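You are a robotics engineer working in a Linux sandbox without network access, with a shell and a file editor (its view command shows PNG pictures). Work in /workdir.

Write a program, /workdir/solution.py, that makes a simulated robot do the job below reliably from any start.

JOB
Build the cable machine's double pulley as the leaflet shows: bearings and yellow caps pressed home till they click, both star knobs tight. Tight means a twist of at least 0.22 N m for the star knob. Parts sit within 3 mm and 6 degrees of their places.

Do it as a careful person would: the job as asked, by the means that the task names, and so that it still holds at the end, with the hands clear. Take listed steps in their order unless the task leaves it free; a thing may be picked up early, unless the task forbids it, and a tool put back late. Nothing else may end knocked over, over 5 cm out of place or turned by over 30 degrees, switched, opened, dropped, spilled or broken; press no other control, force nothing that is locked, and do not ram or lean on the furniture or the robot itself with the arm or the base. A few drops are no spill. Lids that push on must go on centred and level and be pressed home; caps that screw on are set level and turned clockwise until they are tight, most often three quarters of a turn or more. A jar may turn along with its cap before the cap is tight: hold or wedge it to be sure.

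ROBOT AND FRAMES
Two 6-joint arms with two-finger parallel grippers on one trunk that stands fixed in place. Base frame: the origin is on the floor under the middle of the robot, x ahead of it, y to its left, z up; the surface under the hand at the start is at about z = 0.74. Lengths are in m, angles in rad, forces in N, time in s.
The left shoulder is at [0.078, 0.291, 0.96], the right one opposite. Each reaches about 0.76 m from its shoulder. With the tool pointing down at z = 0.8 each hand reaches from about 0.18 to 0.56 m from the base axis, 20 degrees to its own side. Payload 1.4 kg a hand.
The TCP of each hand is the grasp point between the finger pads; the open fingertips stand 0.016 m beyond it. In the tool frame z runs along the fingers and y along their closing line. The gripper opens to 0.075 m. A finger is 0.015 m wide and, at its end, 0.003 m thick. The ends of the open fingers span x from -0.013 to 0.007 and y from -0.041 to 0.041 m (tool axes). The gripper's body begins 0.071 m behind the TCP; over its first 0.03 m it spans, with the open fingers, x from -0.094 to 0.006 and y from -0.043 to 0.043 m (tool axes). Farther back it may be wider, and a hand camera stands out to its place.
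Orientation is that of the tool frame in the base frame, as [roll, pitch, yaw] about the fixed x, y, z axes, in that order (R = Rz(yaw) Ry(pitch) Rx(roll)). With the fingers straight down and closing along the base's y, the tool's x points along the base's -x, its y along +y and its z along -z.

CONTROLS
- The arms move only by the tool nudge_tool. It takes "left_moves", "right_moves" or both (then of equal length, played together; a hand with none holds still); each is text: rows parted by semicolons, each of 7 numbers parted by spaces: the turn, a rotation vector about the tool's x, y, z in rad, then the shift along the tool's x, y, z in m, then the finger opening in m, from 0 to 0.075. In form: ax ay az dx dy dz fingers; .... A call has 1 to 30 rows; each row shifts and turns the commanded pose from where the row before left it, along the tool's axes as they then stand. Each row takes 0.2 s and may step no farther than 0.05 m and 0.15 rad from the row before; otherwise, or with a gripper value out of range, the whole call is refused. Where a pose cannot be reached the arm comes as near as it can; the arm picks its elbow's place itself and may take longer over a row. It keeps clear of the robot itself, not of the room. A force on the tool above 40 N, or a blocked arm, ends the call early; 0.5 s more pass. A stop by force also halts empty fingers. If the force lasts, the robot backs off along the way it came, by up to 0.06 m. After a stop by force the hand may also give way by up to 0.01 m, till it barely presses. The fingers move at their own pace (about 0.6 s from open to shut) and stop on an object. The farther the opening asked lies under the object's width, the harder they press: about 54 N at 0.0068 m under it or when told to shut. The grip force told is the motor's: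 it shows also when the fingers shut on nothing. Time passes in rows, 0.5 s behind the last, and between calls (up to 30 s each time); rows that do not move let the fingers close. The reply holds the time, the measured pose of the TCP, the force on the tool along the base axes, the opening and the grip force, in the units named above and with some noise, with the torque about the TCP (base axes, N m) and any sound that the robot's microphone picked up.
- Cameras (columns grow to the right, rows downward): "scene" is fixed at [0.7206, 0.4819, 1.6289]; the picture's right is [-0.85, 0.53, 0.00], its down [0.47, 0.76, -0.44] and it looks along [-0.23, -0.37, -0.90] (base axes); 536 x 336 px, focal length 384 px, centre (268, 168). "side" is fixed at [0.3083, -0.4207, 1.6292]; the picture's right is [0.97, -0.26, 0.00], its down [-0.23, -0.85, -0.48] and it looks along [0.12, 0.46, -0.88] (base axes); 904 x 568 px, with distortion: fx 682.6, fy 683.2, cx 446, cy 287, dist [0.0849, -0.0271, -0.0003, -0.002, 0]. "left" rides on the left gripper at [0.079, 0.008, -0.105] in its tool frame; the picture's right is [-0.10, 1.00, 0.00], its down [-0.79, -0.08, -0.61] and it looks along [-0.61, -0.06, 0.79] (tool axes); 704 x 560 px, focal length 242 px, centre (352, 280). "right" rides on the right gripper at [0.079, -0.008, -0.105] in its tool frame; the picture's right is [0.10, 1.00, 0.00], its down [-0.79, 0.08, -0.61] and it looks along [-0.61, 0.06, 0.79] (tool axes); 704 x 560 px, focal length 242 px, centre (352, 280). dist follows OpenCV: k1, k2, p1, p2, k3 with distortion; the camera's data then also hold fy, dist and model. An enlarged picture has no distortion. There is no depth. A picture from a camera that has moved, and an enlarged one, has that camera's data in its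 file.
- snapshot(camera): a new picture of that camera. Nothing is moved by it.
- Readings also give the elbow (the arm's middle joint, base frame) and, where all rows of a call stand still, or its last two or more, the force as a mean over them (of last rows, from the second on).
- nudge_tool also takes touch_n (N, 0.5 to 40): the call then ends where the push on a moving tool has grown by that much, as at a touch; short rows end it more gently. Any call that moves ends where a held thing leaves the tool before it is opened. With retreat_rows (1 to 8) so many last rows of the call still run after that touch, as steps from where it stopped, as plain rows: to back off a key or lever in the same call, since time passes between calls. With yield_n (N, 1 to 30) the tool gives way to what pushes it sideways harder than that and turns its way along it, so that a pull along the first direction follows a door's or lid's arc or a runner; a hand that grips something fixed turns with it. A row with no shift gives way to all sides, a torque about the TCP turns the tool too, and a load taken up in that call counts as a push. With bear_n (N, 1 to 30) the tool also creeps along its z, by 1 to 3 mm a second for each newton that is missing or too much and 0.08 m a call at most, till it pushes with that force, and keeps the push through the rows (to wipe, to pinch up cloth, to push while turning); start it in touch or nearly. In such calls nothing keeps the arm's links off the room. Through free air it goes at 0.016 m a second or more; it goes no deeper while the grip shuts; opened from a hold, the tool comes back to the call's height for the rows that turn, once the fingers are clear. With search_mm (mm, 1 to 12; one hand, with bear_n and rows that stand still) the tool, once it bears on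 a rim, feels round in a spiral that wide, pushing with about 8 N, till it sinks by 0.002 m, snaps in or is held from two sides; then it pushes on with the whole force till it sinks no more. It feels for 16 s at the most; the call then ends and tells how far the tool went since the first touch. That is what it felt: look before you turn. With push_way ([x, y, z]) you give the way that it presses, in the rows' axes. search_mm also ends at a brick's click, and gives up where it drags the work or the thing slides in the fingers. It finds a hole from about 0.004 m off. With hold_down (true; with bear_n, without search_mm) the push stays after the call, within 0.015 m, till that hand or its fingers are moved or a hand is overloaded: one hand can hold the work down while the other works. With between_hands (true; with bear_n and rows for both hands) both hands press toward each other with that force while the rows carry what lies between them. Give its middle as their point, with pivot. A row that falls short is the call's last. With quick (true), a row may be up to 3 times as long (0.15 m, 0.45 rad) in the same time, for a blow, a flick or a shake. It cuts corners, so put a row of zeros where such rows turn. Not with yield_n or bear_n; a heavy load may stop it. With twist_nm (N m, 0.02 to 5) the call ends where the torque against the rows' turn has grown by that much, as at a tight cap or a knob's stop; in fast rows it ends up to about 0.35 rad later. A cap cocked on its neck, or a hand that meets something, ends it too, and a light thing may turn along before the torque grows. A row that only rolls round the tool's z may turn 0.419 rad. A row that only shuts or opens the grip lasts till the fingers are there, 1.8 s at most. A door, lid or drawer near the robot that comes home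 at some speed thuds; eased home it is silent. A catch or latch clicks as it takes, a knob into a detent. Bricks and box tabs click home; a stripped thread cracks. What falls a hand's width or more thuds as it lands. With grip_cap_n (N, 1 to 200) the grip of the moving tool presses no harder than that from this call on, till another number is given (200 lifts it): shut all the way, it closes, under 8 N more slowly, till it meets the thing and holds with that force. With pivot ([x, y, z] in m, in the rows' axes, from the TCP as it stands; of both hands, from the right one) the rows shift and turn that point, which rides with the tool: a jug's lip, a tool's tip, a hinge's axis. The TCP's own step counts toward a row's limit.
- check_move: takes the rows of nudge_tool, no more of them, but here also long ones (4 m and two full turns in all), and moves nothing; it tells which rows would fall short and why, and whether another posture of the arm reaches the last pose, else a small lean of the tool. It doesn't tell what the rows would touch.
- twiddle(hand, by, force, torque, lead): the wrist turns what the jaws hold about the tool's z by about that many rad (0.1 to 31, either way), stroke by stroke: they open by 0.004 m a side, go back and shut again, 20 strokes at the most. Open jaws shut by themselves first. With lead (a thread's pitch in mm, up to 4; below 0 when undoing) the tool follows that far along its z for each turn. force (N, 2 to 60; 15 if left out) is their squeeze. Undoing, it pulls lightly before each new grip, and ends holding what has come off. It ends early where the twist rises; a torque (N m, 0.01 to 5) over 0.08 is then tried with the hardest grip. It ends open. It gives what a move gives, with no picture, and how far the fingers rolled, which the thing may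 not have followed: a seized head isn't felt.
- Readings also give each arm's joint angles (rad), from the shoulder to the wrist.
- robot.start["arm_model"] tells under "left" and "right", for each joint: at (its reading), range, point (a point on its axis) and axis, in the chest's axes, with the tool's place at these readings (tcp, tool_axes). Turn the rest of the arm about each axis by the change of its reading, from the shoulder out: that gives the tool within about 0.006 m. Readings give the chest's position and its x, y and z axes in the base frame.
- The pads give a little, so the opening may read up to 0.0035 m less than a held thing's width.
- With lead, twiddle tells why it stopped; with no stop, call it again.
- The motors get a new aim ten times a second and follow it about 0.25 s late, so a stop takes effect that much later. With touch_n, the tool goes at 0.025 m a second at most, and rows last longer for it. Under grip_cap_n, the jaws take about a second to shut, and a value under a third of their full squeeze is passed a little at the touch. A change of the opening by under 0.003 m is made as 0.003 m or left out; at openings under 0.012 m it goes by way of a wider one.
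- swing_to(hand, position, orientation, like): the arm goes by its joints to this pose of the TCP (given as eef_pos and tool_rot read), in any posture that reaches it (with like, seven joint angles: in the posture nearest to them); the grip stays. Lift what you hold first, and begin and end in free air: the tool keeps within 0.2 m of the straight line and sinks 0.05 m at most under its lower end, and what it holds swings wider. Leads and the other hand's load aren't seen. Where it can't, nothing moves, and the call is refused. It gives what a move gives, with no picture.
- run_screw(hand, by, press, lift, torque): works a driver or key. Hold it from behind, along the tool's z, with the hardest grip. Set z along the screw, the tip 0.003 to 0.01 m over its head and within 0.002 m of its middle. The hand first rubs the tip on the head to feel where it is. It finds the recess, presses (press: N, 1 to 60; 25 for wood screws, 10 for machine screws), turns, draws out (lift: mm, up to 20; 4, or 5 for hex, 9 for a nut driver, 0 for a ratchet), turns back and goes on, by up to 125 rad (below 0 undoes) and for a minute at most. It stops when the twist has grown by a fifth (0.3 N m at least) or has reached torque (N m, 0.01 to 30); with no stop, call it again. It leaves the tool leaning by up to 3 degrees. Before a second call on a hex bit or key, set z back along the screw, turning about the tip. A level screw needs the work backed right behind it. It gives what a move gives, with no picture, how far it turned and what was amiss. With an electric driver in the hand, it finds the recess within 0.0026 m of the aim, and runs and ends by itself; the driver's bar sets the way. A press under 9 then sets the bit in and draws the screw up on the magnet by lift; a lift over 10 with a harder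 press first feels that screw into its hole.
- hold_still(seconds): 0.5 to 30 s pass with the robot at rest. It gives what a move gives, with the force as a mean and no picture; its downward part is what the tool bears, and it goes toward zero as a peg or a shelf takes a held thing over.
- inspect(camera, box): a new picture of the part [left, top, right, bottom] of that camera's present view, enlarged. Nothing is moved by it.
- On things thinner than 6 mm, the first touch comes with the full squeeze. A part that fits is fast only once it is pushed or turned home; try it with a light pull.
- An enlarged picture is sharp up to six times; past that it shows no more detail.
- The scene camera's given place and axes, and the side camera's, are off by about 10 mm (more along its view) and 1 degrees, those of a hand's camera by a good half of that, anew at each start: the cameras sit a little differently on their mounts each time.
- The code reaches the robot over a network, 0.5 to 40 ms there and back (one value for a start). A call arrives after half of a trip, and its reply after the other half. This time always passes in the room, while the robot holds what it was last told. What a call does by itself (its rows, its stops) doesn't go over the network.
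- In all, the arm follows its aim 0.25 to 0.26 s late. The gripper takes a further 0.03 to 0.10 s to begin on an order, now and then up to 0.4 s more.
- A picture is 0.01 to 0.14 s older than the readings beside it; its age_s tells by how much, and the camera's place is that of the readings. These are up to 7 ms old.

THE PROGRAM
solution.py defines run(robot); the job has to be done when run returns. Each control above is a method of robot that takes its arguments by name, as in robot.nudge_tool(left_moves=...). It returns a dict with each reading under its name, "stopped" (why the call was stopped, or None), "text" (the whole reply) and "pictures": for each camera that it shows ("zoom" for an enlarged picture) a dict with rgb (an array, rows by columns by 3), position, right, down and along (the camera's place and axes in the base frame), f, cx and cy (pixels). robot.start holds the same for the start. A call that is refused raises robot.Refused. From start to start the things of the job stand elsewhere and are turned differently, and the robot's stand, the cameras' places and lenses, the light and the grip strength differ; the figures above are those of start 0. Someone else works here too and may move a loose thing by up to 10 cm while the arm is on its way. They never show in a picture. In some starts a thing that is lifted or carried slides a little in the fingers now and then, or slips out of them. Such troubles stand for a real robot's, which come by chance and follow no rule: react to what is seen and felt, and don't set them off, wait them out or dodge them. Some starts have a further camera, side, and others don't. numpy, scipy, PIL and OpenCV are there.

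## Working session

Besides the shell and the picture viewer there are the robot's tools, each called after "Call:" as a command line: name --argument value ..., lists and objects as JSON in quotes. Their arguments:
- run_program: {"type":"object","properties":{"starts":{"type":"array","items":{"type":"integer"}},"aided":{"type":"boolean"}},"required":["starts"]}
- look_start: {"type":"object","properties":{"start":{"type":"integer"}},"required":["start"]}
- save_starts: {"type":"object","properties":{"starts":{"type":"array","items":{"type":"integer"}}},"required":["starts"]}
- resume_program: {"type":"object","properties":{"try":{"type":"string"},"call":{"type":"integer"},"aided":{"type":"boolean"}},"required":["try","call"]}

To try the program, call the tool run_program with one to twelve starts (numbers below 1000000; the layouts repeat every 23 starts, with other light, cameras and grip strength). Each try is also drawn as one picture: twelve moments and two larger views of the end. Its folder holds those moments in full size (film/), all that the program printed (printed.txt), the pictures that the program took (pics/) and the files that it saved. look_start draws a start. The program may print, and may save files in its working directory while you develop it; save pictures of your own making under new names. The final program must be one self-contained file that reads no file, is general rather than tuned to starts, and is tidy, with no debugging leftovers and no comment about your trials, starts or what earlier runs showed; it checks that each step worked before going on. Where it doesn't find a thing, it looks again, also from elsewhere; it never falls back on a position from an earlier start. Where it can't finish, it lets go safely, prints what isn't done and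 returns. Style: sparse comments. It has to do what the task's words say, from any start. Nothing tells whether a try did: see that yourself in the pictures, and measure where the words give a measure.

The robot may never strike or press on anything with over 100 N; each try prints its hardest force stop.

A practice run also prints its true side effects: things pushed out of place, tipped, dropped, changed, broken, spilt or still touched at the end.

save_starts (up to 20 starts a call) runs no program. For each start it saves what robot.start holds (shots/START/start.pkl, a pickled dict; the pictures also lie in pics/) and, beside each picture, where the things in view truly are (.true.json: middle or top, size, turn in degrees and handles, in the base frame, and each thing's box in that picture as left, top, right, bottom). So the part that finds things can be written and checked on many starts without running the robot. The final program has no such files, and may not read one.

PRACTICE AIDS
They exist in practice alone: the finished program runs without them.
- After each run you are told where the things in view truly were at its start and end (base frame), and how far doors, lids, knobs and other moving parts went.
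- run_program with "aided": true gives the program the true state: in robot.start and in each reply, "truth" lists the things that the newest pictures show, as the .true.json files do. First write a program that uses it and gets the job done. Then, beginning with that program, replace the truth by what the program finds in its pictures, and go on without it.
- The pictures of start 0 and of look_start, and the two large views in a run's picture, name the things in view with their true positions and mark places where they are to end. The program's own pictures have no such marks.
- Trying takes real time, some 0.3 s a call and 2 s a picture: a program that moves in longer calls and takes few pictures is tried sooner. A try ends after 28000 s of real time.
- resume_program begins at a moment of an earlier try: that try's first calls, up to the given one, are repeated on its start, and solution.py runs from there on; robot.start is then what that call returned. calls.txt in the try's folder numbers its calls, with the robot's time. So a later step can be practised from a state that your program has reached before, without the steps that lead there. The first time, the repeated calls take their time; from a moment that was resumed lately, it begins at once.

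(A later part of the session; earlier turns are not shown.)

```bash
cd /workdir/dev; sed -n 1,400p p5_job.py
```

```text
# ---------------------------------------------------------------- the job

WORK_TILTS = np.radians([20, 16, 24, 27])
FAR_TILTS = np.radians([20, 28, 36, 43, 49, 54])
RESTING = [0.008, 0.008, 0.3, 0.02, 0.02, 0.006]
TIGHT, PITCH, LOBE = 0.38, 1.5 * MM, np.pi / 3


class Job:
    def __init__(self, robot):
        self.robot = robot
        self.calibration = Calibration()
        self.arms = [Arm(robot, side, self.calibration) for side in SIGN]
        self.scene = told_pose(robot.start['pictures']['scene'])
        self.plate, self.ground, self.last_update = None, None, {}
        self.loose, self.fixtures, self.misses = [], [], []
        # The finished parts and the one that is on its post but not yet home, in the plate's axes.
        self.mounted, self.fresh = [], []
        self.threading, self.clicks = False, 0

    # ------------------------------------------------------------ moving about

    def stack(self):
        """The axle plate and the parts on it."""
        if not self.plate:
            return []
        return [self.plate] + [Thing(part.kind, self.plate.T @ part.T) for part in self.mounted + self.fresh]

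    def obstacles(self, but=None):
        return np.vstack([thing.points() for thing in self.stack() + self.loose + self.fixtures if thing is not but])

    def safe_height(self, arm):
        """The height of the fingertips at which they and their load pass over everything."""
        top = max([thing.points()[:, 2].max() for thing in self.stack() + self.loose if thing is not arm.load], default=TABLE + 0.06)
        return top + (arm.load.kind.grip_height + 0.016 if arm.load else 0.025)

    @staticmethod
    def raised(arm, T, height):
        """T lifted till the fingertips are at a height, and drawn in as far as the arm's reach asks."""
        T = shifted(T, UP * max(0.0, height - apply(T, TIP)[2]))
        inward = rz(bearing_from(arm.side, T[:3, 3])) @ [-0.005, 0, 0]
        for k in range(20):
            if arm.solve(shifted(T, k * inward), 0.01) is not None:
                return shifted(T, k * inward)
        return T

    def lift(self, arm):
        T = self.raised(arm, arm.tool(), self.safe_height(arm))
        if norm(change(T, arm.tool())) > 0.004:
            arm.follow(arm.straight(T, 0.01), free=False)

    def travel(self, arm, T, opening=None):
        """Up, across and down to T, with the other arm out of the way."""
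        for other in self.arms:
            if other is not arm:
                self.park(other)
        self.cross(arm, T, opening)

    def cross(self, arm, T, opening=None):
        self.lift(arm)
        if not arm.load or not arm.aim_known:
            arm.swing(arm.rest(arm.q))
        height = self.safe_height(arm)
        end = self.raised(arm, T, height)
        a, b = arm.q, arm.need(end)
        n = int(2 + max(norm(end[:3, 3] - arm.tool()[:3, 3]) / 0.025, np.abs(b - a).max() / 0.09))
        path = []
        for s in np.linspace(0, 1, n + 1)[1:]:
            q = a + (b - a) * (s - 0.6 * np.sin(2 * np.pi * s) / (2 * np.pi))
            via = self.raised(arm, arm.tool(q), height)
            for _ in range(20):
                if s < 1 and deck_room(via) < -0.005:
                    via = shifted(via, [0.005, 0, 0])
            lifted = arm.solve(via)
            path.append(q if lifted is None else lifted)
        if norm(change(T, end)) > 0.001:
            path += [path[-1]] + arm.straight(T, 0.012, end)
        arm.follow(path, opening)

    @staticmethod
    def lookout(arm, azimuth=0.9):
        """A pose high over the table; as a rule, out to the arm's own side."""
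        azimuth *= SIGN[arm.side]
        return pose(facing(azimuth, 0.2), SHOULDER[arm.side] + rz(azimuth) @ [0.3, 0, 0.04])

    def parked(self, arm):
        return norm(arm.tool()[:3, 3] - self.lookout(arm)[:3, 3]) < 0.05

    def park(self, arm):
        if not self.parked(arm):
            self.cross(arm, self.lookout(arm))

    # ------------------------------------------------------------ looking

    @staticmethod
    def view(arm, at, zoom):
        view = arm.look(at, zoom)
        if arm.load:
            view.screens.append((arm.tool() @ arm.in_hand, arm.load.kind.solids))
        return view

    def screen(self):
        """The axle plate with its finished parts, as something that hides other things."""
        return self.plate.T, assembly(self.mounted)(UP)[1]

    def see_fingers(self, arm):
        for _ in range(3):
            view = arm.look(apply(arm.tool(), [0, 0, 0.004]), 2.4)
            view.T, view.hand = self.calibration.mount(arm.side), None
            shape = finger_shape(arm.width)
            shifts = np.vstack([squares(0.012, 0.001) + depth * UP for depth in np.arange(-0.012, 0.013, 0.003)]) @ view.T[:3, :3].T
            start = pose(p=shifts[view.search(shape, pose(), shifts, 0.001).argmax()])
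            match = view.fit(shape, start, [0.01] * 3 + [0.006] * 3, [0.004, 0.002, 0.001, 0.0005], pose())
            if match.quality > 0.7:
                return self.calibration.see_fingers(arm.side, view, match)
            arm.follow(arm.straight(shifted(arm.tool(), [0.02, -0.04 * SIGN[arm.side], 0]), 0.02))
        raise Failed(f'the {arm.side} fingers are not seen')

    def see_plate(self, arm, at=None, zoom=2.2, doubt=0.0):
        """Measures the axle plate as this arm sees it now."""
        view = self.view(arm, apply(self.plate.T, [0, 0, 0.02]) if at is None else at, zoom)
        shape, shifts = assembly(self.mounted, self.fresh), squares(0.02 + 0.3 * doubt, 0.002)

        def fit(T, reaches):
            sigma = [0.006 + doubt] * 2 + [0.1] + [0.02] * 2 + [0.004 + 0.2 * doubt]
            return view.fit(shape, T, sigma, reaches, on_table(*T[:2, 3], heading(T)))

        match = fit(self.plate.T, [0.003, 0.0015, 0.0006])
        for yaw in sorted(np.arange(-6, 7) * 0.05, key=abs):
            if match.quality < (0.7 if yaw == 0 else 0.63):
                T = on_table(*self.plate.T[:2, 3], heading(self.plate.T) + yaw)
                other = fit(shifted(T, shifts[view.search(shape, T, shifts, 0.002).argmax()]), [0.008, 0.005, 0.003, 0.0015, 0.0006])
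                match = max(match, other, key=lambda m: m.quality * np.sqrt(m.count))
        moved = change(match.T, self.plate.T)
        if norm(moved[3:]) > 0.001:
            match = fit(match.T, [0.001, 0.0006])
        log('plate', arm.side, 'q %.2f n %d' % (match.quality, match.count), f1(change(match.T, self.plate.T)))
        surprise = norm(moved[3:]) > 0.008 + doubt or abs(moved[2]) > 0.05 + doubt
        if match.quality < (0.6 if surprise else 0.45) or match.count < 30:
            raise Failed('the axle plate is not seen')
        self.plate.T = match.T
        moved = change(match.T, self.calibration.plate())
        if norm(moved[3:5]) > 0.004 + doubt or abs(moved[2]) > 0.025 + doubt:
            self.calibration.plate_moved(match.T, 0.03, 0.1)
        if match.quality > 0.65 and arm.weight < 2 and np.abs(arm.q - self.last_update.get(arm.side, 9)).max() > 0.06:
            self.last_update[arm.side] = arm.q
            self.calibration.see_plate(arm.side, arm.q, view, match)
            correction = self.calibration.camera(arm.side, arm.q) @ inv(view.T)
            self.plate.T, view.T = correction @ match.T, correction @ view.T
            view.screens, view.hand = [(correction @ T, solids) for T, solids in view.screens], (arm.tool(), arm.width)
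        return view

    def calibrate(self, arm):
        """Looks at the axle plate: the first time from several postures, and at the fingers too."""
        doubt, seen, looks = 0.05, 0, 1 if arm.calibrated else 4
        for reach, z, swing, tilt in ((0.3, 0.97, 0, 0.3), (0.42, 0.89, -0.7, 0.25), (0.4, 0.89, 0.7, 0.1), (0.46, 0.87, 0, 0.35),
                                      (0.36, 0.93, 0.35, 0.5), (0.48, 0.92, -0.35, 0.55), (0.33, 0.92, -0.3, 0.1)):
            way = self.plate.T[:3, 3] - SHOULDER[arm.side]
            azimuth, reach = np.arctan2(way[1], way[0]), min(reach, max(0.3, norm(way[:2]) - 0.02))
            beside = norm(way[:2]) - reach
            swing *= np.clip(1.3 - 3 * beside, 0.3, 1)
            T = pose(facing(azimuth + swing, tilt + np.clip(beside - 0.1, 0, 0.3)), [*(SHOULDER[arm.side] + rz(azimuth) @ [reach, 0, 0])[:2], z])
            if arm.solve(T, 0.03) is None or deck_room(T) < -0.005:
                continue
            self.travel(arm, T, OPEN)
            if not (arm.calibrated or seen):
                self.see_fingers(arm)
            distance = norm(self.plate.T[:3, 3] - self.calibration.camera(arm.side, arm.q)[:3, 3])
            try:
                self.see_plate(arm, None, np.clip(8 * distance, 1.5, 4), doubt)
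            except Failed:
                continue
            doubt, seen = 0.02, seen + 1
            if seen == looks:
                break
        if seen < looks / 2:
            raise Failed(f'the {arm.side} camera does not find the axle plate')
        arm.calibrated = True

    def see_thing(self, arm, thing, radius, zoom):
        """Measures a loose part near where it is believed to be."""
        kind = thing.kind
        view = self.view(arm, apply(thing.T, [0, 0, kind.height / 2]), zoom)
        view.screens.append(self.screen())
        step, sigma = 0.002 if kind.radius > 0.02 else 0.001, [0.04] * 2 + RESTING[2:] if kind is COVER else RESTING
        match = locate(view, kind.shape, kind.poses(thing.T), squares(radius, step), step, sigma)
        for height in (0, BLOCKS.height / 2, BLOCKS.height):
            if kind is COVER and match.quality < 0.7:
                T = on_table(*thing.T[:2, 3], heading(thing.T), height)
                match = max(match, locate(view, kind.shape, kind.poses(T), squares(0.03, step), step, sigma), key=lambda m: m.quality)
        log('thing', kind.name, 'q %.2f n %d' % (match.quality, match.count), f1(change(match.T, thing.T)), f1(match.T[:3, 3]))
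        if match.quality < 0.55:
            self.misses.append(thing)
            raise Failed(f'the {kind.name} is not where it was')
        thing.T = match.T

    def see_load(self, arm):
        """Measures how the part lies in the fingers, in which it may have slid or pivoted."""
        kind, tool = arm.load.kind, arm.tool()
        if not arm.holds():
            raise Failed(f'the {kind.name} has left the fingers')
        T = tool @ arm.in_hand
        view = arm.look(apply(T, [0, 0, kind.height / 2]), np.clip(0.11 / (kind.radius + 0.3 * kind.height + 0.006), 1.5, 6))
        sigma = [0.03, 0.03, 0.1, 0.003, 0.003, 0.003]
        match = view.fit(kind.shape, T, sigma, [0.002, 0.001, 0.0005, 0.0003])
        pads, shifts = tool @ pose(p=[0, 0, 0.012]), squares(0.008, 0.001)[:, [0, 2, 1]] @ tool[:3, :3].T
        for pivot in (0, 0.15, -0.15, 0.3, -0.3):
            if match.quality < 0.65:
                other = locate(view, kind.shape, kind.poses(pads @ pose(ry(pivot)) @ inv(pads) @ T), shifts, 0.001, sigma)
                match = max(match, other, key=lambda m: m.quality * np.sqrt(m.count))
        log('load', kind.name, 'q %.2f n %d' % (match.quality, match.count), f1(change(inv(tool) @ match.T, arm.in_hand)), 'w %.1f' % (arm.width * 1e3))
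        if match.quality < 0.5:
            raise Failed(f'the {kind.name} is not seen in the hand')
        arm.in_hand = inv(tool) @ match.T

    def see_post(self, view, x):
        """The top of a post in the plate's axes."""
        view.screens.append((self.plate.T, self.screen()[1][len(PLATE.solids):]))
        match = view.fit(post_shape(x), self.plate.T, [1e-4] * 3 + [5e-4, 5e-4, 1e-4], [0.001, 0.0005])
        offset = apply(inv(self.plate.T), match.T[:3, 3]) * [1, 1, 0] * (match.quality > 0.6 and match.count > 25)
        log('post', 'q %.2f n %d' % (match.quality, match.count), f1(offset))
        return offset + [x, 0, AXLE_TOP if x in AXLES else POST_TOP]

    def see_mounted(self, arm, kind, x, seat):
        """How far above its seat the part on a post is, or None where it is not there."""
        self.fresh = self.fresh or [Thing(kind, pose(p=(x, 0, seat)))]
        T = self.plate.T @ self.fresh[0].T
        distance = norm(T[:3, 3] - self.calibration.camera(arm.side, arm.q)[:3, 3])
        view = self.see_plate(arm, apply(self.plate.T, [x, 0, 0.035]), 1.5 if kind is COVER else np.clip(13 * distance, 1.5, 2.4))
        view.screens.append(self.screen())
        shifts = np.arange(-0.001, AXLE_TOP - seat, 0.001)[:, None] * UP
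        shifts = (shifts[:, None] + squares(0.001, 0.001)).reshape(-1, 3)
        T = self.plate.T @ pose(self.fresh[0].T[:3, :3], (x, 0, seat))
        match = locate(view, kind.shape, kind.poses(T), shifts, 0.001, [0.02, 0.02, 0.3, 0.003, 0.003, 0.005])
        place, eye = apply(inv(self.plate.T), [match.T[:3, 3], view.T[:3, 3]]) - [x, 0, seat]
        ray = (place - eye) / norm(place - eye)
        place -= ray * (place[:2] @ ray[:2]) / (ray[:2] @ ray[:2] + 0.03)
        log('mounted', kind.name, 'q %.2f n %d' % (match.quality, match.count), f1(place), f1(match.T[:3, 2]))
        if match.quality < 0.42 or norm(place[:2]) > 0.0025 or place[2] < -0.003:
            self.fresh = []
            return None
        self.fresh = [Thing(kind, pose(rz(heading(inv(self.plate.T) @ match.T) * (kind is KNOB)), (x, 0, seat + place[2])))]
        return place[2]

    def height_on_post(self, arm, kind, x, seat):
        proud = self.see_mounted(arm, kind, x, seat)
        if proud is None:
            raise Failed(f'the {kind.name} is not on its post')
        return proud

    # ------------------------------------------------------------ finding the parts

    def views(self):
        """The scene camera's view, then the hand cameras' from high up, the most promising first."""
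        for arm in self.arms:
            self.park(arm)
        yield panorama(self.robot, 'scene', self.scene, 3)
        middle = np.mean([thing.T[:3, 3] for thing in self.stack()[:1] + self.loose] or [[0.5, 0, TABLE]], axis=0)
        lookouts = [(arm, self.lookout(arm, azimuth)) for arm in self.arms for azimuth in (-0.6, 0.1, 0.8, 1.5)]
        lookouts.sort(key=lambda lookout: norm(apply(lookout[1], [-0.15, 0, 0.2]) - middle))
        for arm, T in lookouts[:5]:
            if self.plate and not arm.calibrated:
                self.calibrate(arm)
            self.travel(arm, T, OPEN)
            view = panorama(self.robot, arm.side, self.calibration.camera(arm.side, arm.q), 2)
            view.hand = arm.tool(), arm.width
            yield view

    def find_plate(self, view, lean):
        """Finds the axle plate, looks at it closely, and corrects the view's place by it."""
        before = self.plate.T if self.plate else None
        covered = any(part.kind is COVER for part in self.mounted + self.fresh)
        matches = Ground(view, lean).slabs(assembly(self.mounted, self.fresh), 0, COVER_SEAT if covered else PLATE_TOP,
                                           self.fixtures, heading(before) if self.plate else 0)
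        if matches:
            seen = max(matches, key=lambda m: m.quality - (norm(m.T[:3, 3] - before[:3, 3]) if self.plate else 0)).T
            self.plate = Thing(PLATE, seen)
        if self.plate:
            self.calibration.plate_moved(self.plate.T, 0.03, 0.1)
            self.calibrate(min(self.arms, key=lambda arm: norm(self.plate.T[:3, 3] - SHOULDER[arm.side]) - 0.1 * arm.calibrated))
        if matches:
            view.T[:2, 3] += self.plate.T[:2, 3] - seen[:2, 3]

    def survey(self):
        """Finds the axle plate and the parts that are still to be mounted."""
        wanted = Counter(kind for kind, _, _ in STEPS[len(self.mounted + self.fresh):])
        self.loose = []
        for number, view in enumerate(self.views()):
            lean = 0.015 if number else 0.003
            if not (number and self.plate):
                self.find_plate(view, lean)
            ground = Ground(view, lean)
            missing = wanted - Counter(thing.kind for thing in self.loose)
            if missing[COVER] and self.plate:
                height = 0 if any(thing.kind is BLOCKS for thing in self.fixtures) else BLOCKS.height
                matches = ground.slabs(cover_shape, height, height + COVER.height, self.stack())
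                if matches:
                    self.loose.append(Thing(COVER, max(matches, key=lambda m: m.quality).T))
                    self.fixtures = self.fixtures or ground.leaflet(self.loose[-1])
            leaflet = [thing for thing in self.fixtures if thing.kind is LEAFLET]
            self.loose += ground.small_things(missing, self.stack() + self.loose + leaflet + self.misses)
            if not self.ground:
                self.ground = ground
                ground.mark_out(self.stack() + self.loose)
            log('SURVEY', number, {k.name: n for k, n in (wanted - Counter(thing.kind for thing in self.loose)).items()})
            if self.plate and len(self.loose) == sum(wanted.values()):
                return
        self.misses = []
        if not self.plate:
            raise Failed('the axle plate is not found')

    # ------------------------------------------------------------ picking up and putting down

    def grasps(self, arm, thing, tilts, for_mounting=False):
        """Ways to grip a thing, as (cost, grasp), the best first."""
        kind, obstacles = thing.kind, self.obstacles(thing)
        yaws = np.radians(np.arange(0, 360, {KNOB: 60, COVER: 180 if for_mounting else 90}.get(kind, 15)))
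        if kind is PLATE:
            obstacles = np.vstack([obstacles, apply(thing.T, kind.points[norm(kind.points[:, :2]) > 0.01])])
        options = [Grasp(arm, thing, yaw, tilt) for tilt in tilts for yaw in yaws]
        costs = [grasp.cost(obstacles) + grasp.by_holes for grasp in options]
        return [(costs[i], options[i]) for i in np.argsort(costs) if np.isfinite(costs[i])]

    def pick(self, grasp):
        arm, thing, kind = grasp.arm, grasp.thing, grasp.thing.kind
        log('PICK', kind.name, arm.side, 'yaw %.0f tilt %.0f' % (np.degrees(wrap(grasp.yaw + heading(thing.T))), np.degrees(grasp.tilt)), f1(thing.T[:3, 3]))

        def measure(radius, zoom):
            if kind is PLATE:
                self.see_plate(arm)
            else:
                self.see_thing(arm, thing, radius, zoom)

        if not arm.calibrated:
            self.calibrate(arm)
        zoom = np.clip(0.075 / (kind.radius + 0.3 * kind.height + 0.006), 1.4, 5)
        self.travel(arm, self.raised(arm, grasp.tool(grasp.over + 0.025), TABLE + 0.07), grasp.gape)
        measure(0.03, min(zoom, 3.0))
        arm.follow(arm.straight(self.raised(arm, grasp.tool(grasp.over), 0)))
        measure(0.004, zoom)
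        self.straddle(grasp)
        self.grip(grasp)
        if kind is not PLATE:
            self.loose.remove(thing)
        if kind is COVER and not any(other.kind is BLOCKS for other in self.fixtures):
            self.fixtures.append(Thing(BLOCKS, on_table(*thing.T[:2, 3], heading(thing.T))))

    def straddle(self, grasp):
        """Lowers the open fingers from just over a thing round it."""
        arm = grasp.arm
        gap = 0.007 if grasp.by_holes else 0.004
        if not grasp.by_holes:
            arm.trim(self.raised(arm, grasp.tool(grasp.over), 0), TIP, 0, (1.5 * MM, 4 * MM, 1))
        arm.follow(arm.straight(arm.tool(arm.poised(grasp.tool(), gap)), 0.006))
        arm.trim(grasp.tool(), TIP, gap, (0.5 * MM if grasp.by_holes else 0.8 * MM, 1.8 * MM, 1))
        arm.dip(apply(arm.tool(), TIP)[2] - apply(grasp.tool(), TIP)[2] + (0.002 if grasp.height < 0.0015 else 0))

    @staticmethod
    def grip(grasp):
        arm, thing, kind = grasp.arm, grasp.thing, grasp.thing.kind
        log('at', f1(apply(inv(thing.T) @ arm.tool(), TIP)))
        arm.relax()
        arm.set_opening(grasp.width - (0.008 if kind.weight > 2 else 0.006))
        log('grip w %.1f f %.0f' % (arm.width * 1e3, arm.grip))
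        if abs(arm.width - grasp.width + 0.001) > 0.0035 or arm.grip < 6:
            arm.set_opening(grasp.gape)
            raise Failed(f'the {kind.name} is not between the fingers')
        arm.load, arm.in_hand, arm.held_width = thing, inv(arm.tool()) @ thing.T, arm.width
        arm.in_hand[1, 3], arm.weight = 0, kind.weight

    @staticmethod
    def let_go(arm, gap=0.012):
        arm.weight = 0.0
        arm.relax()
        arm.set_opening(min(OPEN, arm.width + gap))
        arm.load = None

    def put_down(self, arm, T):
        """Sets the load on the table at the pose T."""
        thing = arm.load
        log('PUT', thing.kind.name, f1(T[:3, 3]), heading(T))
        goal = T @ inv(arm.in_hand)
        self.travel(arm, shifted(goal, 0.02 * UP))
        arm.follow(arm.straight(shifted(goal, 0.004 * UP), 0.005), free=False)
        arm.dip(apply(arm.tool(), TIP)[2] - apply(goal, TIP)[2] + 0.006)
        T = arm.tool() @ arm.in_hand
        log('down', f1(T[:3, 3]), 'w %.1f' % (arm.width * 1e3))
        thing.T = on_table(*T[:2, 3], heading(T))
        self.let_go(arm)
        if thing is not self.plate:
            self.loose.append(thing)
        self.lift(arm)

    def free_places(self, thing, yaws, room):
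        """Poses on the table at which the thing would have room on all sides."""
        others = cKDTree(self.obstacles(thing)[:, :2])
        outline = np.unique(thing.kind.points * [1, 1, 0], axis=0)[::3]
        for x in np.arange(-0.01, 0.62, 0.025):
```

```bash
cd /workdir/dev; sed -n 401,800p p5_job.py
```

```text
            for y in np.arange(-0.8, 0.81, 0.025):
                for yaw in yaws if off_deck(np.array([x, y])) > 0.06 else ():
                    P = apply(on_table(x, y, yaw), outline)
                    if self.ground.margin(P) > 0.025 and others.query(P[:, :2])[0].min() > room:
                        yield on_table(x, y, yaw)

    def carry(self, thing, grasps, places):
        """Moves a thing to the first of the places that one of the grasps can serve; gives the arm that did it."""
        obstacles = self.obstacles(thing)
        for T in places:
            turns = (0, np.pi) if thing.kind in (PLATE, COVER) else np.radians(np.arange(0, 360, 20))
            options = [(cost + grasp.cost(obstacles, T @ pose(rz(yaw))), i, yaw)
                       for i, (cost, grasp) in enumerate(grasps) for yaw in turns]
            cost, i, yaw = min(options, default=(np.inf, 0, 0))
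            if cost < np.inf:
                self.pick(grasps[i][1])
                self.put_down(grasps[i][1].arm, T @ pose(rz(yaw)))
                return grasps[i][1].arm
        raise Failed(f'there is no way to move the {thing.kind.name}')

    def bring(self, thing, workers):
        """Puts a thing down where one of the workers can take it well."""
        grasps = sum((self.grasps(arm, thing, FAR_TILTS)[:4] for arm in self.arms), [])
        is_cover = thing.kind is COVER
        obstacles = self.obstacles(thing)

        def effort(T):
            stretch = min(abs(norm((T[:3, 3] - SHOULDER[arm.side])[:2]) - 0.43) for arm in workers)
            return stretch + 0.3 * norm(T[:3, 3] - thing.T[:3, 3])

        def handy(T):
            return any(Grasp(arm, thing, yaw, WORK_TILTS[0]).cost(obstacles, T) < 0.8 for arm in workers
                       for yaw in ((0, np.pi) if is_cover else [bearing_from(arm.side, T[:3, 3])]))

        places = sorted(self.free_places(thing, np.radians(np.arange(0, 180, 22.5)) if is_cover else [0], 0.03), key=effort)
        self.carry(thing, grasps, filter(handy, places))

    def set_aside(self, arm):
        """Puts the load down on a free place nearby."""
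        self.lift(arm)
        held, obstacles = arm.tool() @ arm.in_hand, self.obstacles(arm.load)
        places = self.free_places(arm.load, heading(held) + np.radians([0, -30, 30, -60, 60]), 0.03)
        for T in sorted(places, key=lambda T: norm(change(T, held) * [0, 0, 0.1, 1, 1, 0])):
            goal = T @ inv(arm.in_hand)
            if all(arm.solve(shifted(goal, h * UP), 0.1) is not None for h in (0, 0.1)) and clearance(goal, arm.width + 0.012, obstacles) > 0.012:
                return self.put_down(arm, T)
        raise Failed(f'there is no place for the {arm.load.kind.name}')

    def free_hands(self):
        """Lets go of whatever is held, safely, and lifts the hands clear."""
        for arm in self.arms:
            if arm.load and not arm.holds():
                arm.load, arm.weight = None, 0.0
            if arm.load and self.fresh:
                self.let_go(arm)
            elif arm.load:
                self.set_aside(arm)
            self.lift(arm)

    # ------------------------------------------------------------ the work place

    @staticmethod
    def serves(arm, T):
        """Whether an arm can work on all posts of the plate at T."""
        def fits(x, yaw, height):
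            tool = gripping(apply(T, [x, 0, height]), heading(T) + yaw, WORK_TILTS[0])
            return arm.solve(tool, 0.15) is not None and deck_room(tool) > 0.008
        return any(all(fits(x, yaw, height) for x in POSTS[::2] for height in (0.1, 0.005)) for yaw in (0, np.pi))

    def set_up(self):
        """Stands the axle plate where the arms can best work on it."""
        if self.mounted or self.threading or all(self.serves(arm, self.plate.T) for arm in self.arms):
            return
        reach = {arm: [norm((thing.T[:3, 3] - SHOULDER[arm.side])[:2]) < 0.56 for thing in self.loose] for arm in self.arms}

        def effort(T):
            workers = [arm for arm in self.arms if norm((T[:3, 3] - SHOULDER[arm.side])[:2]) < 0.53 and self.serves(arm, T)]
            if not workers:
                return np.inf
            far = np.sum(~np.any([reach[arm] for arm in workers], axis=0))
            stretch = max(abs(norm((T[:3, 3] - SHOULDER[arm.side])[:2]) - 0.38) for arm in workers)
            return far + 10 * stretch + 2 * norm(T[:3, 3] - self.plate.T[:3, 3]) + 20 * max(0.0, 0.1 - off_deck(T[:3, 3]))

        places = [(effort(T), T) for T in self.free_places(self.plate, np.radians(np.arange(0, 180, 15)), 0.022)]
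        log('stations', len(places), sorted(round(e, 2) for e, _ in places)[:5], 'now', effort(self.plate.T))
        places = sorted((place for place in places if place[0] < effort(self.plate.T) - 1), key=lambda place: place[0])
        if places:
            grasps = sum((self.grasps(arm, self.plate, FAR_TILTS)[:12] for arm in self.arms), [])
            self.see_plate(self.carry(self.plate, grasps, (T for _, T in places)), doubt=0.02)

    # ------------------------------------------------------------ mounting

    def post_yaw(self, arm, kind, x, seat, tilt):
        """The best heading of the hand at a post, from the plate's long axis, as (cost, yaw)."""
        heights = seat + kind.grip_height, AXLE_TOP + kind.grip_height + 0.02
        openings = kind.width, min(OPEN, kind.width + 0.012)
        obstacles, options = self.obstacles(), [(np.inf, 0)]
        local = apply(inv(self.plate.T), obstacles) - [x, 0, 0]
        obstacles = obstacles[(norm(local[:, :2]) > (kind.radius + 0.001 if self.fresh else 0.006)) & (local[:, 2] > heights[0] + (0.01 if kind is BEARING else 0.002))]
        for swing in (0,) if kind is COVER else np.radians([0, -8, 8, -16, 16, -25, 25, -40, 40, -55, 55, -70, 70, 90]):
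            for yaw in (swing, swing + np.pi):
                poses = [gripping(apply(self.plate.T, [x, 0, h]), heading(self.plate.T) + yaw, tilt) for h in heights]
                joints = [arm.solve(T, 0.08) for T in poses]
                if all(q is not None for q in joints):
                    room = min(clearance(T, opening, obstacles) for T in poses for opening in openings)
                    if room > 0.002:
                        options.append((0.3 * abs(joints[0][5]) + 0.5 * abs(swing) + (abs(swing) > 0.5) + 100 * max(0.0, 0.012 - room), yaw))
        return min(options)

    def fetch(self, kind, x, seat):
        """Picks up a part of this kind with an arm that can mount it."""
        for _ in range(4):
            at_post = {(arm, tilt): self.post_yaw(arm, kind, x, seat, tilt)[0] for arm in self.arms for tilt in WORK_TILTS}
            workers = [arm for arm in self.arms if at_post[arm, WORK_TILTS[0]] < np.inf]
            things = [thing for thing in self.loose if thing.kind is kind]
            if not workers or not things:
                break
            options = [(cost + at_post[arm, grasp.tilt] + 0.1 * self.parked(arm), grasp) for arm in workers
                       for thing in things for cost, grasp in self.grasps(arm, thing, WORK_TILTS, True)]
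            cost, grasp = min(options, key=lambda option: option[0], default=(np.inf, None))
            if cost < np.inf:
                self.pick(grasp)
                return grasp.arm
            self.bring(min(things, key=lambda thing: norm(thing.T[:3, 3] - self.plate.T[:3, 3])), workers)
        raise Failed(f'no {kind.name} can be fetched')

    def over_post(self, arm, place, yaw):
        """The tool pose that holds the load upright with its underside at a place on the plate."""
        R = facing(heading(self.plate.T) + yaw, np.arcsin(-arm.in_hand[0, 2]))
        R = turn(np.cross(R @ arm.in_hand[:3, 2], self.plate.T[:3, 2])) @ R
        if arm.load.kind is COVER:
            R = rz(wrap(heading(self.plate.T) - heading(R @ arm.in_hand[:3, :3]), np.pi)) @ R
        return pose(R, apply(self.plate.T, place) - R @ arm.in_hand[:3, 3])

    def base(self, arm):
        """The load's underside in the plate's axes."""
        return apply(inv(self.plate.T) @ arm.tool(), arm.in_hand[:3, 3])

    def thread(self, arm, x, seat):
        """Lowers the load over the post at x; gives the hand's heading."""
        kind = arm.load.kind
        self.lift(arm)
        self.see_load(arm)
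        cost, yaw = self.post_yaw(arm, kind, x, seat, np.arcsin(-arm.in_hand[0, 2]))
        log('THREAD', kind.name, x, 'cost %.2f yaw %.0f' % (cost, np.degrees(yaw)), f1(arm.in_hand[:3, 3]), f1(arm.in_hand[:3, 2]))
        if cost == np.inf:
            raise Failed(f'the {kind.name} lies badly in the fingers')
        top = np.array([x, 0, AXLE_TOP if x in AXLES or kind is COVER else POST_TOP])
        aside = np.array([0, 0.055 * np.sign(self.plate.T[0, 1]), 0]) * (kind is COVER)
        self.threading = True
        self.travel(arm, self.over_post(arm, top + aside + 0.025 * UP, yaw))
        view = self.see_plate(arm, apply(self.plate.T, top - 0.02 * UP), 1.6 if kind is COVER else 2.2)
        self.see_load(arm)
        if kind is not COVER:
            top = self.see_post(view, x)
        gap, tolerance = 2.5 * MM, (0.4 * MM, 1.5 * MM, 0.006 if kind is COVER else 1)
        for probe in ((0, 0), (0, 0), (2, 0), (-2, 0), (0, 2), (0, -2)):
            mouth, point = top + rz(yaw) @ [*probe, -0.4] * MM, arm.in_hand[:3, 3]
            if kind is COVER:
                arm.follow(arm.straight(self.over_post(arm, top + aside + 0.012 * UP, yaw), 0.01))
                arm.follow(arm.straight(self.over_post(arm, top + 0.8 * aside + 0.008 * UP, yaw), 0.005))
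                self.see_plate(arm, None, 1.4)
                arm.follow(arm.straight(self.over_post(arm, top + 0.007 * UP, yaw), 0.01))
            arm.follow(arm.straight(arm.tool(arm.poised(self.over_post(arm, mouth, yaw), gap + 0.001)), 0.008))
            for _ in range(3):
                if kind is not COVER:
                    self.see_plate(arm, apply(self.plate.T, top - 0.015 * UP))
                before = arm.tool()
                arm.trim(self.over_post(arm, mouth, yaw), point, gap, tolerance)
                if kind is COVER or norm(apply(arm.tool(), point) - apply(before, point)) < 0.002:
                    break
            log('aligned', probe, f1(arm.miss(self.over_post(arm, mouth, yaw), point, gap)[0]), f1(self.base(arm) - top))
            arm.dip(self.base(arm)[2] - top[2] + 0.0045)
            log('dipped', f1(self.base(arm) - top))
            for sway in (0.006, 0.016, 0.028):
                if self.base(arm)[2] > top[2] - 0.0035:
                    arm.feel(0.005, sway, 0.03 * (kind is COVER))
                    log('felt', f1(self.base(arm) - top), arm.wrench[3:])
            if self.base(arm)[2] < top[2] - 0.0035:
                break
            log('blocked', f1(self.base(arm) - top))
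            if kind is CAP: self.see_plate(arm, apply(self.plate.T, top - 0.015 * UP)); self.see_load(arm); log('blocked at', f1(self.base(arm) - top))
            arm.follow(arm.straight(shifted(arm.tool(), 0.008 * UP), 0.004), free=False)
            self.see_load(arm)
        else:
            raise Failed(f'the {kind.name} does not go on its post')
        self.fresh = [Thing(kind, pose(p=(x, 0, seat)))]
        self.sink(arm, top, seat, yaw)
        return yaw

    def sink(self, arm, top, seat, yaw):
        """Slides the load down its post as far as it goes freely, and leaves it there."""
        kind = arm.load.kind
        while True:
            height = self.base(arm)[2]
            goal = max(seat - 0.002, height - (0.007 if kind in (KNOB, CAP) or height > top[2] - 0.008 else 0.02))
            arm.follow(arm.straight(self.over_post(arm, [*top[:2], goal], yaw), 0.005), free=False)
            log('sunk', f1(self.base(arm) - [*top[:2], seat]), arm.wrench[3:])
            if kind not in (KNOB, CAP) and seat + 0.005 < self.base(arm)[2] > height - 0.002:
                arm.feel(0.005, 0.016, 0.04 * (kind is COVER))
                log('felt', f1(self.base(arm) - [*top[:2], seat]), arm.wrench[3:])
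            if self.base(arm)[2] < seat + 0.0015 or self.base(arm)[2] > height - 0.002:
                break
        self.calibration.plate_moved(self.plate.T, 0.002, 0.02)
        self.let_go(arm)
        self.lift(arm)

    def hover(self, kind, x, seat):
        """Brings an empty hand over a post; gives the arm and its heading."""
        options = [(*self.post_yaw(arm, kind, x, seat, WORK_TILTS[0]), arm) for arm in self.arms]
        cost, yaw, arm = min(options, key=lambda option: option[0] + 0.3 * self.parked(option[2]))
        if cost == np.inf:
            raise Failed(f'no arm reaches the post of the {kind.name}')
        if not arm.calibrated:
            self.calibrate(arm)
        self.travel(arm, gripping(apply(self.plate.T, [x, 0, 0.09]), heading(self.plate.T) + yaw, WORK_TILTS[0]), min(OPEN, kind.width + 0.012))
        return arm, yaw

    def push_down(self, arm, x, seat, yaw):
        """Takes hold of a part that is stuck on its post and works it down."""
        part = self.stack()[-1]
        grasp = Grasp(arm, part, yaw, WORK_TILTS[0])
        arm.follow(arm.straight(grasp.tool(grasp.over)), grasp.gape)
        self.straddle(grasp)
        self.grip(grasp)
        self.sink(arm, np.array([x, 0, AXLE_TOP]), seat, yaw)

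    def clicked(self):
        return sum(arm.clicks for arm in self.arms) > self.clicks

    def press(self, arm, x, yaw):
        """Presses the part on a post down with the fingertips till it clicks."""
        part = self.fresh[0]
        top = part.T[2, 3] + part.kind.height

        def at(height):
            return gripping(apply(self.plate.T, [x, 0, height]), heading(self.plate.T) + yaw, WORK_TILTS[0], 0)

        arm.follow(arm.straight(at(max(top + 0.01, AXLE_TOP + 0.005))), 0.019 if part.kind is BEARING else 0.0)
        self.see_plate(arm, apply(self.plate.T, [x, 0, 0.04]))
        if part.kind is BEARING:
            arm.trim(at(AXLE_TOP + 0.005), TIP, 0, (1.5 * MM, 4 * MM, 1))
        arm.follow(arm.straight(arm.tool(arm.poised(at(top), 0.004)), 0.008))
        arm.trim(at(top), TIP, 0.004, (0.7 * MM, 2 * MM, 1))
        arm.dip(apply(arm.tool(), TIP)[2] - apply(at(top), TIP)[2] + 0.002)
        try:
            for force in (8, 15, 21, 26, 30, 33):
                arm.bear(force)
                log('press', force, f1(apply(inv(self.plate.T) @ arm.tool(), TIP) - [x, 0, top]), arm.wrench[3:], self.clicked())
                if self.clicked():
                    break
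        except Stopped:
            pass
        arm.relax()
        self.lift(arm)

    # ------------------------------------------------------------ tightening the knobs

    def best_stroke(self, x):
        """The arm and tilt with the widest range of headings round the axle at x, and that range."""
        place = apply(self.plate.T, [x, 0, 0.044 + KNOB.grip_height])
        obstacles = self.obstacles()
        obstacles = obstacles[(obstacles[:, 2] > TABLE + 0.06) & (norm(obstacles[:, :2] - place[:2]) > 0.03)]
        options = []
        for arm in self.arms:
            for tilt in np.radians([6, 12, 20, 27]):
                low = None
                for yaw in bearing_from(arm.side, place) + np.radians(np.arange(-120, 121, 5)):
                    poses = [gripping(place + h * UP, yaw, tilt) for h in (0, 0.04)]
                    if all(arm.solve(T, 0.1) is not None and clearance(T, 0.056, obstacles) > 0.005 for T in poses):
                        low = yaw if low is None else low
                        options.append((min(yaw - low, 3.3) - 0.4 * self.parked(arm) - 0.1 * abs(ik(arm.side, poses[0])[5]), arm, tilt, low, yaw))
                    else:
                        low = None
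        _, arm, tilt, low, high = max(options, key=lambda option: option[0], default=(0, None, 0, 0, 0))
        if high - low < LOBE + 0.1:
            raise Failed('no arm can turn the star knob')
        return arm, tilt, low, high

    def twist(self, arm, x, angle, force):
        """Turns the knob in the hand clockwise about its axle while bearing on it."""
        axle, T = pose(p=apply(self.plate.T, [x, 0, 0])), arm.tool()
        path = [arm.need(axle @ pose(rz(-a)) @ inv(axle) @ T) for a in np.linspace(0, angle, 3 + int(angle / 0.085))[1:]]
        aims = [aim + arm.effort(q, -force * UP) for aim, q in zip(arm.leading(path)[0], path)]
        arm.play(aims + [aims[-1]] * 2)
        return -change(arm.tool(), T)[2]

    def screw(self, x, seat):
        """Turns the knob on the axle at x down, stroke by stroke, till it is tight."""
        arm, tilt, low, high = self.best_stroke(x)
        log('SCREW', arm.side, np.degrees([tilt, low, high]))
        if not arm.calibrated:
            self.calibrate(arm)
        torques, twist, snug, now = [], 0.0, 0.0, None
        for _ in range(70):
            knob = self.stack()[-1]
            start = high - (high - heading(knob.T)) % LOBE
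            grasp = Grasp(arm, knob, start - heading(knob.T), tilt)
            if now is None:
                self.travel(arm, grasp.tool(grasp.over + 0.005), 0.056)
            else:
                arm.follow([arm.need(gripping(knob.T[:3, 3] + UP * (grasp.height + MM), yaw, tilt))
                            for yaw in np.linspace(now, start, 3 + int(abs(start - now) / 0.12))[1:]])
            proud = self.height_on_post(arm, KNOB, x, seat)
            knob.T = self.stack()[-1].T
            grasp.yaw = start - heading(knob.T) - wrap(start - heading(knob.T), LOBE)
            if now is None:
                self.straddle(grasp)
            else:
                arm.trim(grasp.tool(MM), TIP, 0, (0.8 * MM, 2 * MM, 1))
            self.grip(grasp)
            now = start
            while now > low + 0.05 and twist < TIGHT and snug < 0.8:
                angle, force = (0.08, 18) if twist > 0.1 else (0.2, 12) if proud < 1.5 * MM else (0.6, 4)
                angle = min(angle, now - low)
                turned = self.twist(arm, x, angle, force)
                now, proud = now - turned, proud - PITCH * turned / (2 * np.pi)
                torques.append(arm.wrench[2])
                twist = torques[-1] - min(0.2, np.median(torques))
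                snug = (snug + angle) * (twist > 0.1)
                log('  twist %.3f of %.3f: %.2f' % (turned, angle, twist), arm.wrench, f1(self.base(arm) - [x, 0, seat]))
            self.let_go(arm, 0.018)
            left = arm.tool() @ arm.in_hand
            self.plate.T = shifted(self.plate.T, (left[:3, 3] - apply(self.plate.T, [x, 0, 0])) * [1, 1, 0])
            self.calibration.plate_moved(self.plate.T, 0.003, 0.03)
            self.fresh = [Thing(KNOB, pose(rz(heading(left) - heading(self.plate.T)), (x, 0, seat + max(0.0, proud))))]
            if twist >= TIGHT or snug >= 0.8:
                break
        self.lift(arm)
        if twist < 0.75 * TIGHT or self.height_on_post(arm, KNOB, x, seat) > 1.5 * MM:
            raise Failed('the star knob is not tight')

    # ------------------------------------------------------------ the steps

    def mount(self, kind, x, seat):
        """Does one step of the leaflet, or the rest of it."""
        proud = None
        if self.threading:
            arm, yaw = self.hover(kind, x, seat)
            proud = self.see_mounted(arm, kind, x, seat)
        if proud is None:
            self.threading = False
            arm = self.fetch(kind, x, seat)
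            yaw = self.thread(arm, x, seat)
            proud = self.height_on_post(arm, kind, x, seat)
        if kind is KNOB:
            self.screw(x, seat)
        elif kind in (BEARING, CAP):
            for _ in range(2):
                if not self.clicked():
                    self.press(arm, x, yaw)
                    proud = self.height_on_post(arm, kind, x, seat)
            if proud > (2 * MM if self.clicked() else 0.7 * MM):
                self.clicks = sum(arm.clicks for arm in self.arms)
                raise Failed(f'the {kind.name} has not clicked home')
        elif proud > 3 * MM:
            self.push_down(arm, x, seat, yaw)
            if self.height_on_post(arm, kind, x, seat) > 3 * MM:
                raise Failed(f'the {kind.name} is stuck on its post')
        self.mounted.append(Thing(kind, pose(self.fresh[0].T[:3, :3], (x, 0, seat))))
        self.fresh, self.threading, self.clicks = [], False, sum(arm.clicks for arm in self.arms)

    def build(self):
        self.free_hands()
        self.survey()
        self.set_up()
        for step in STEPS[len(self.mounted):]:
            checkpoint(self)
            self.mount(*step)

    def finish(self):
        self.free_hands()
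        for arm in self.arms:
            self.park(arm)


def work(job, robot):
    setbacks = Counter()
    while len(job.mounted) < len(STEPS) and setbacks[len(job.mounted)] < 6:
        try:
            job.build()
        except (Failed, robot.Refused) as reason:
            log('FAILED', reason, [f.name for f in traceback.extract_tb(reason.__traceback__)][2:])
            setbacks[len(job.mounted)] += 1
    try:
        job.finish()
    except (Failed, robot.Refused) as reason:
        print('The hands are not parked:', reason)
    left = Counter(kind.name for kind, _, _ in STEPS[len(job.mounted):])
    print('Not mounted: ' + ', '.join(f'{n} x {name}' for name, n in left.items()) if left else 'The double pulley is built.')
```

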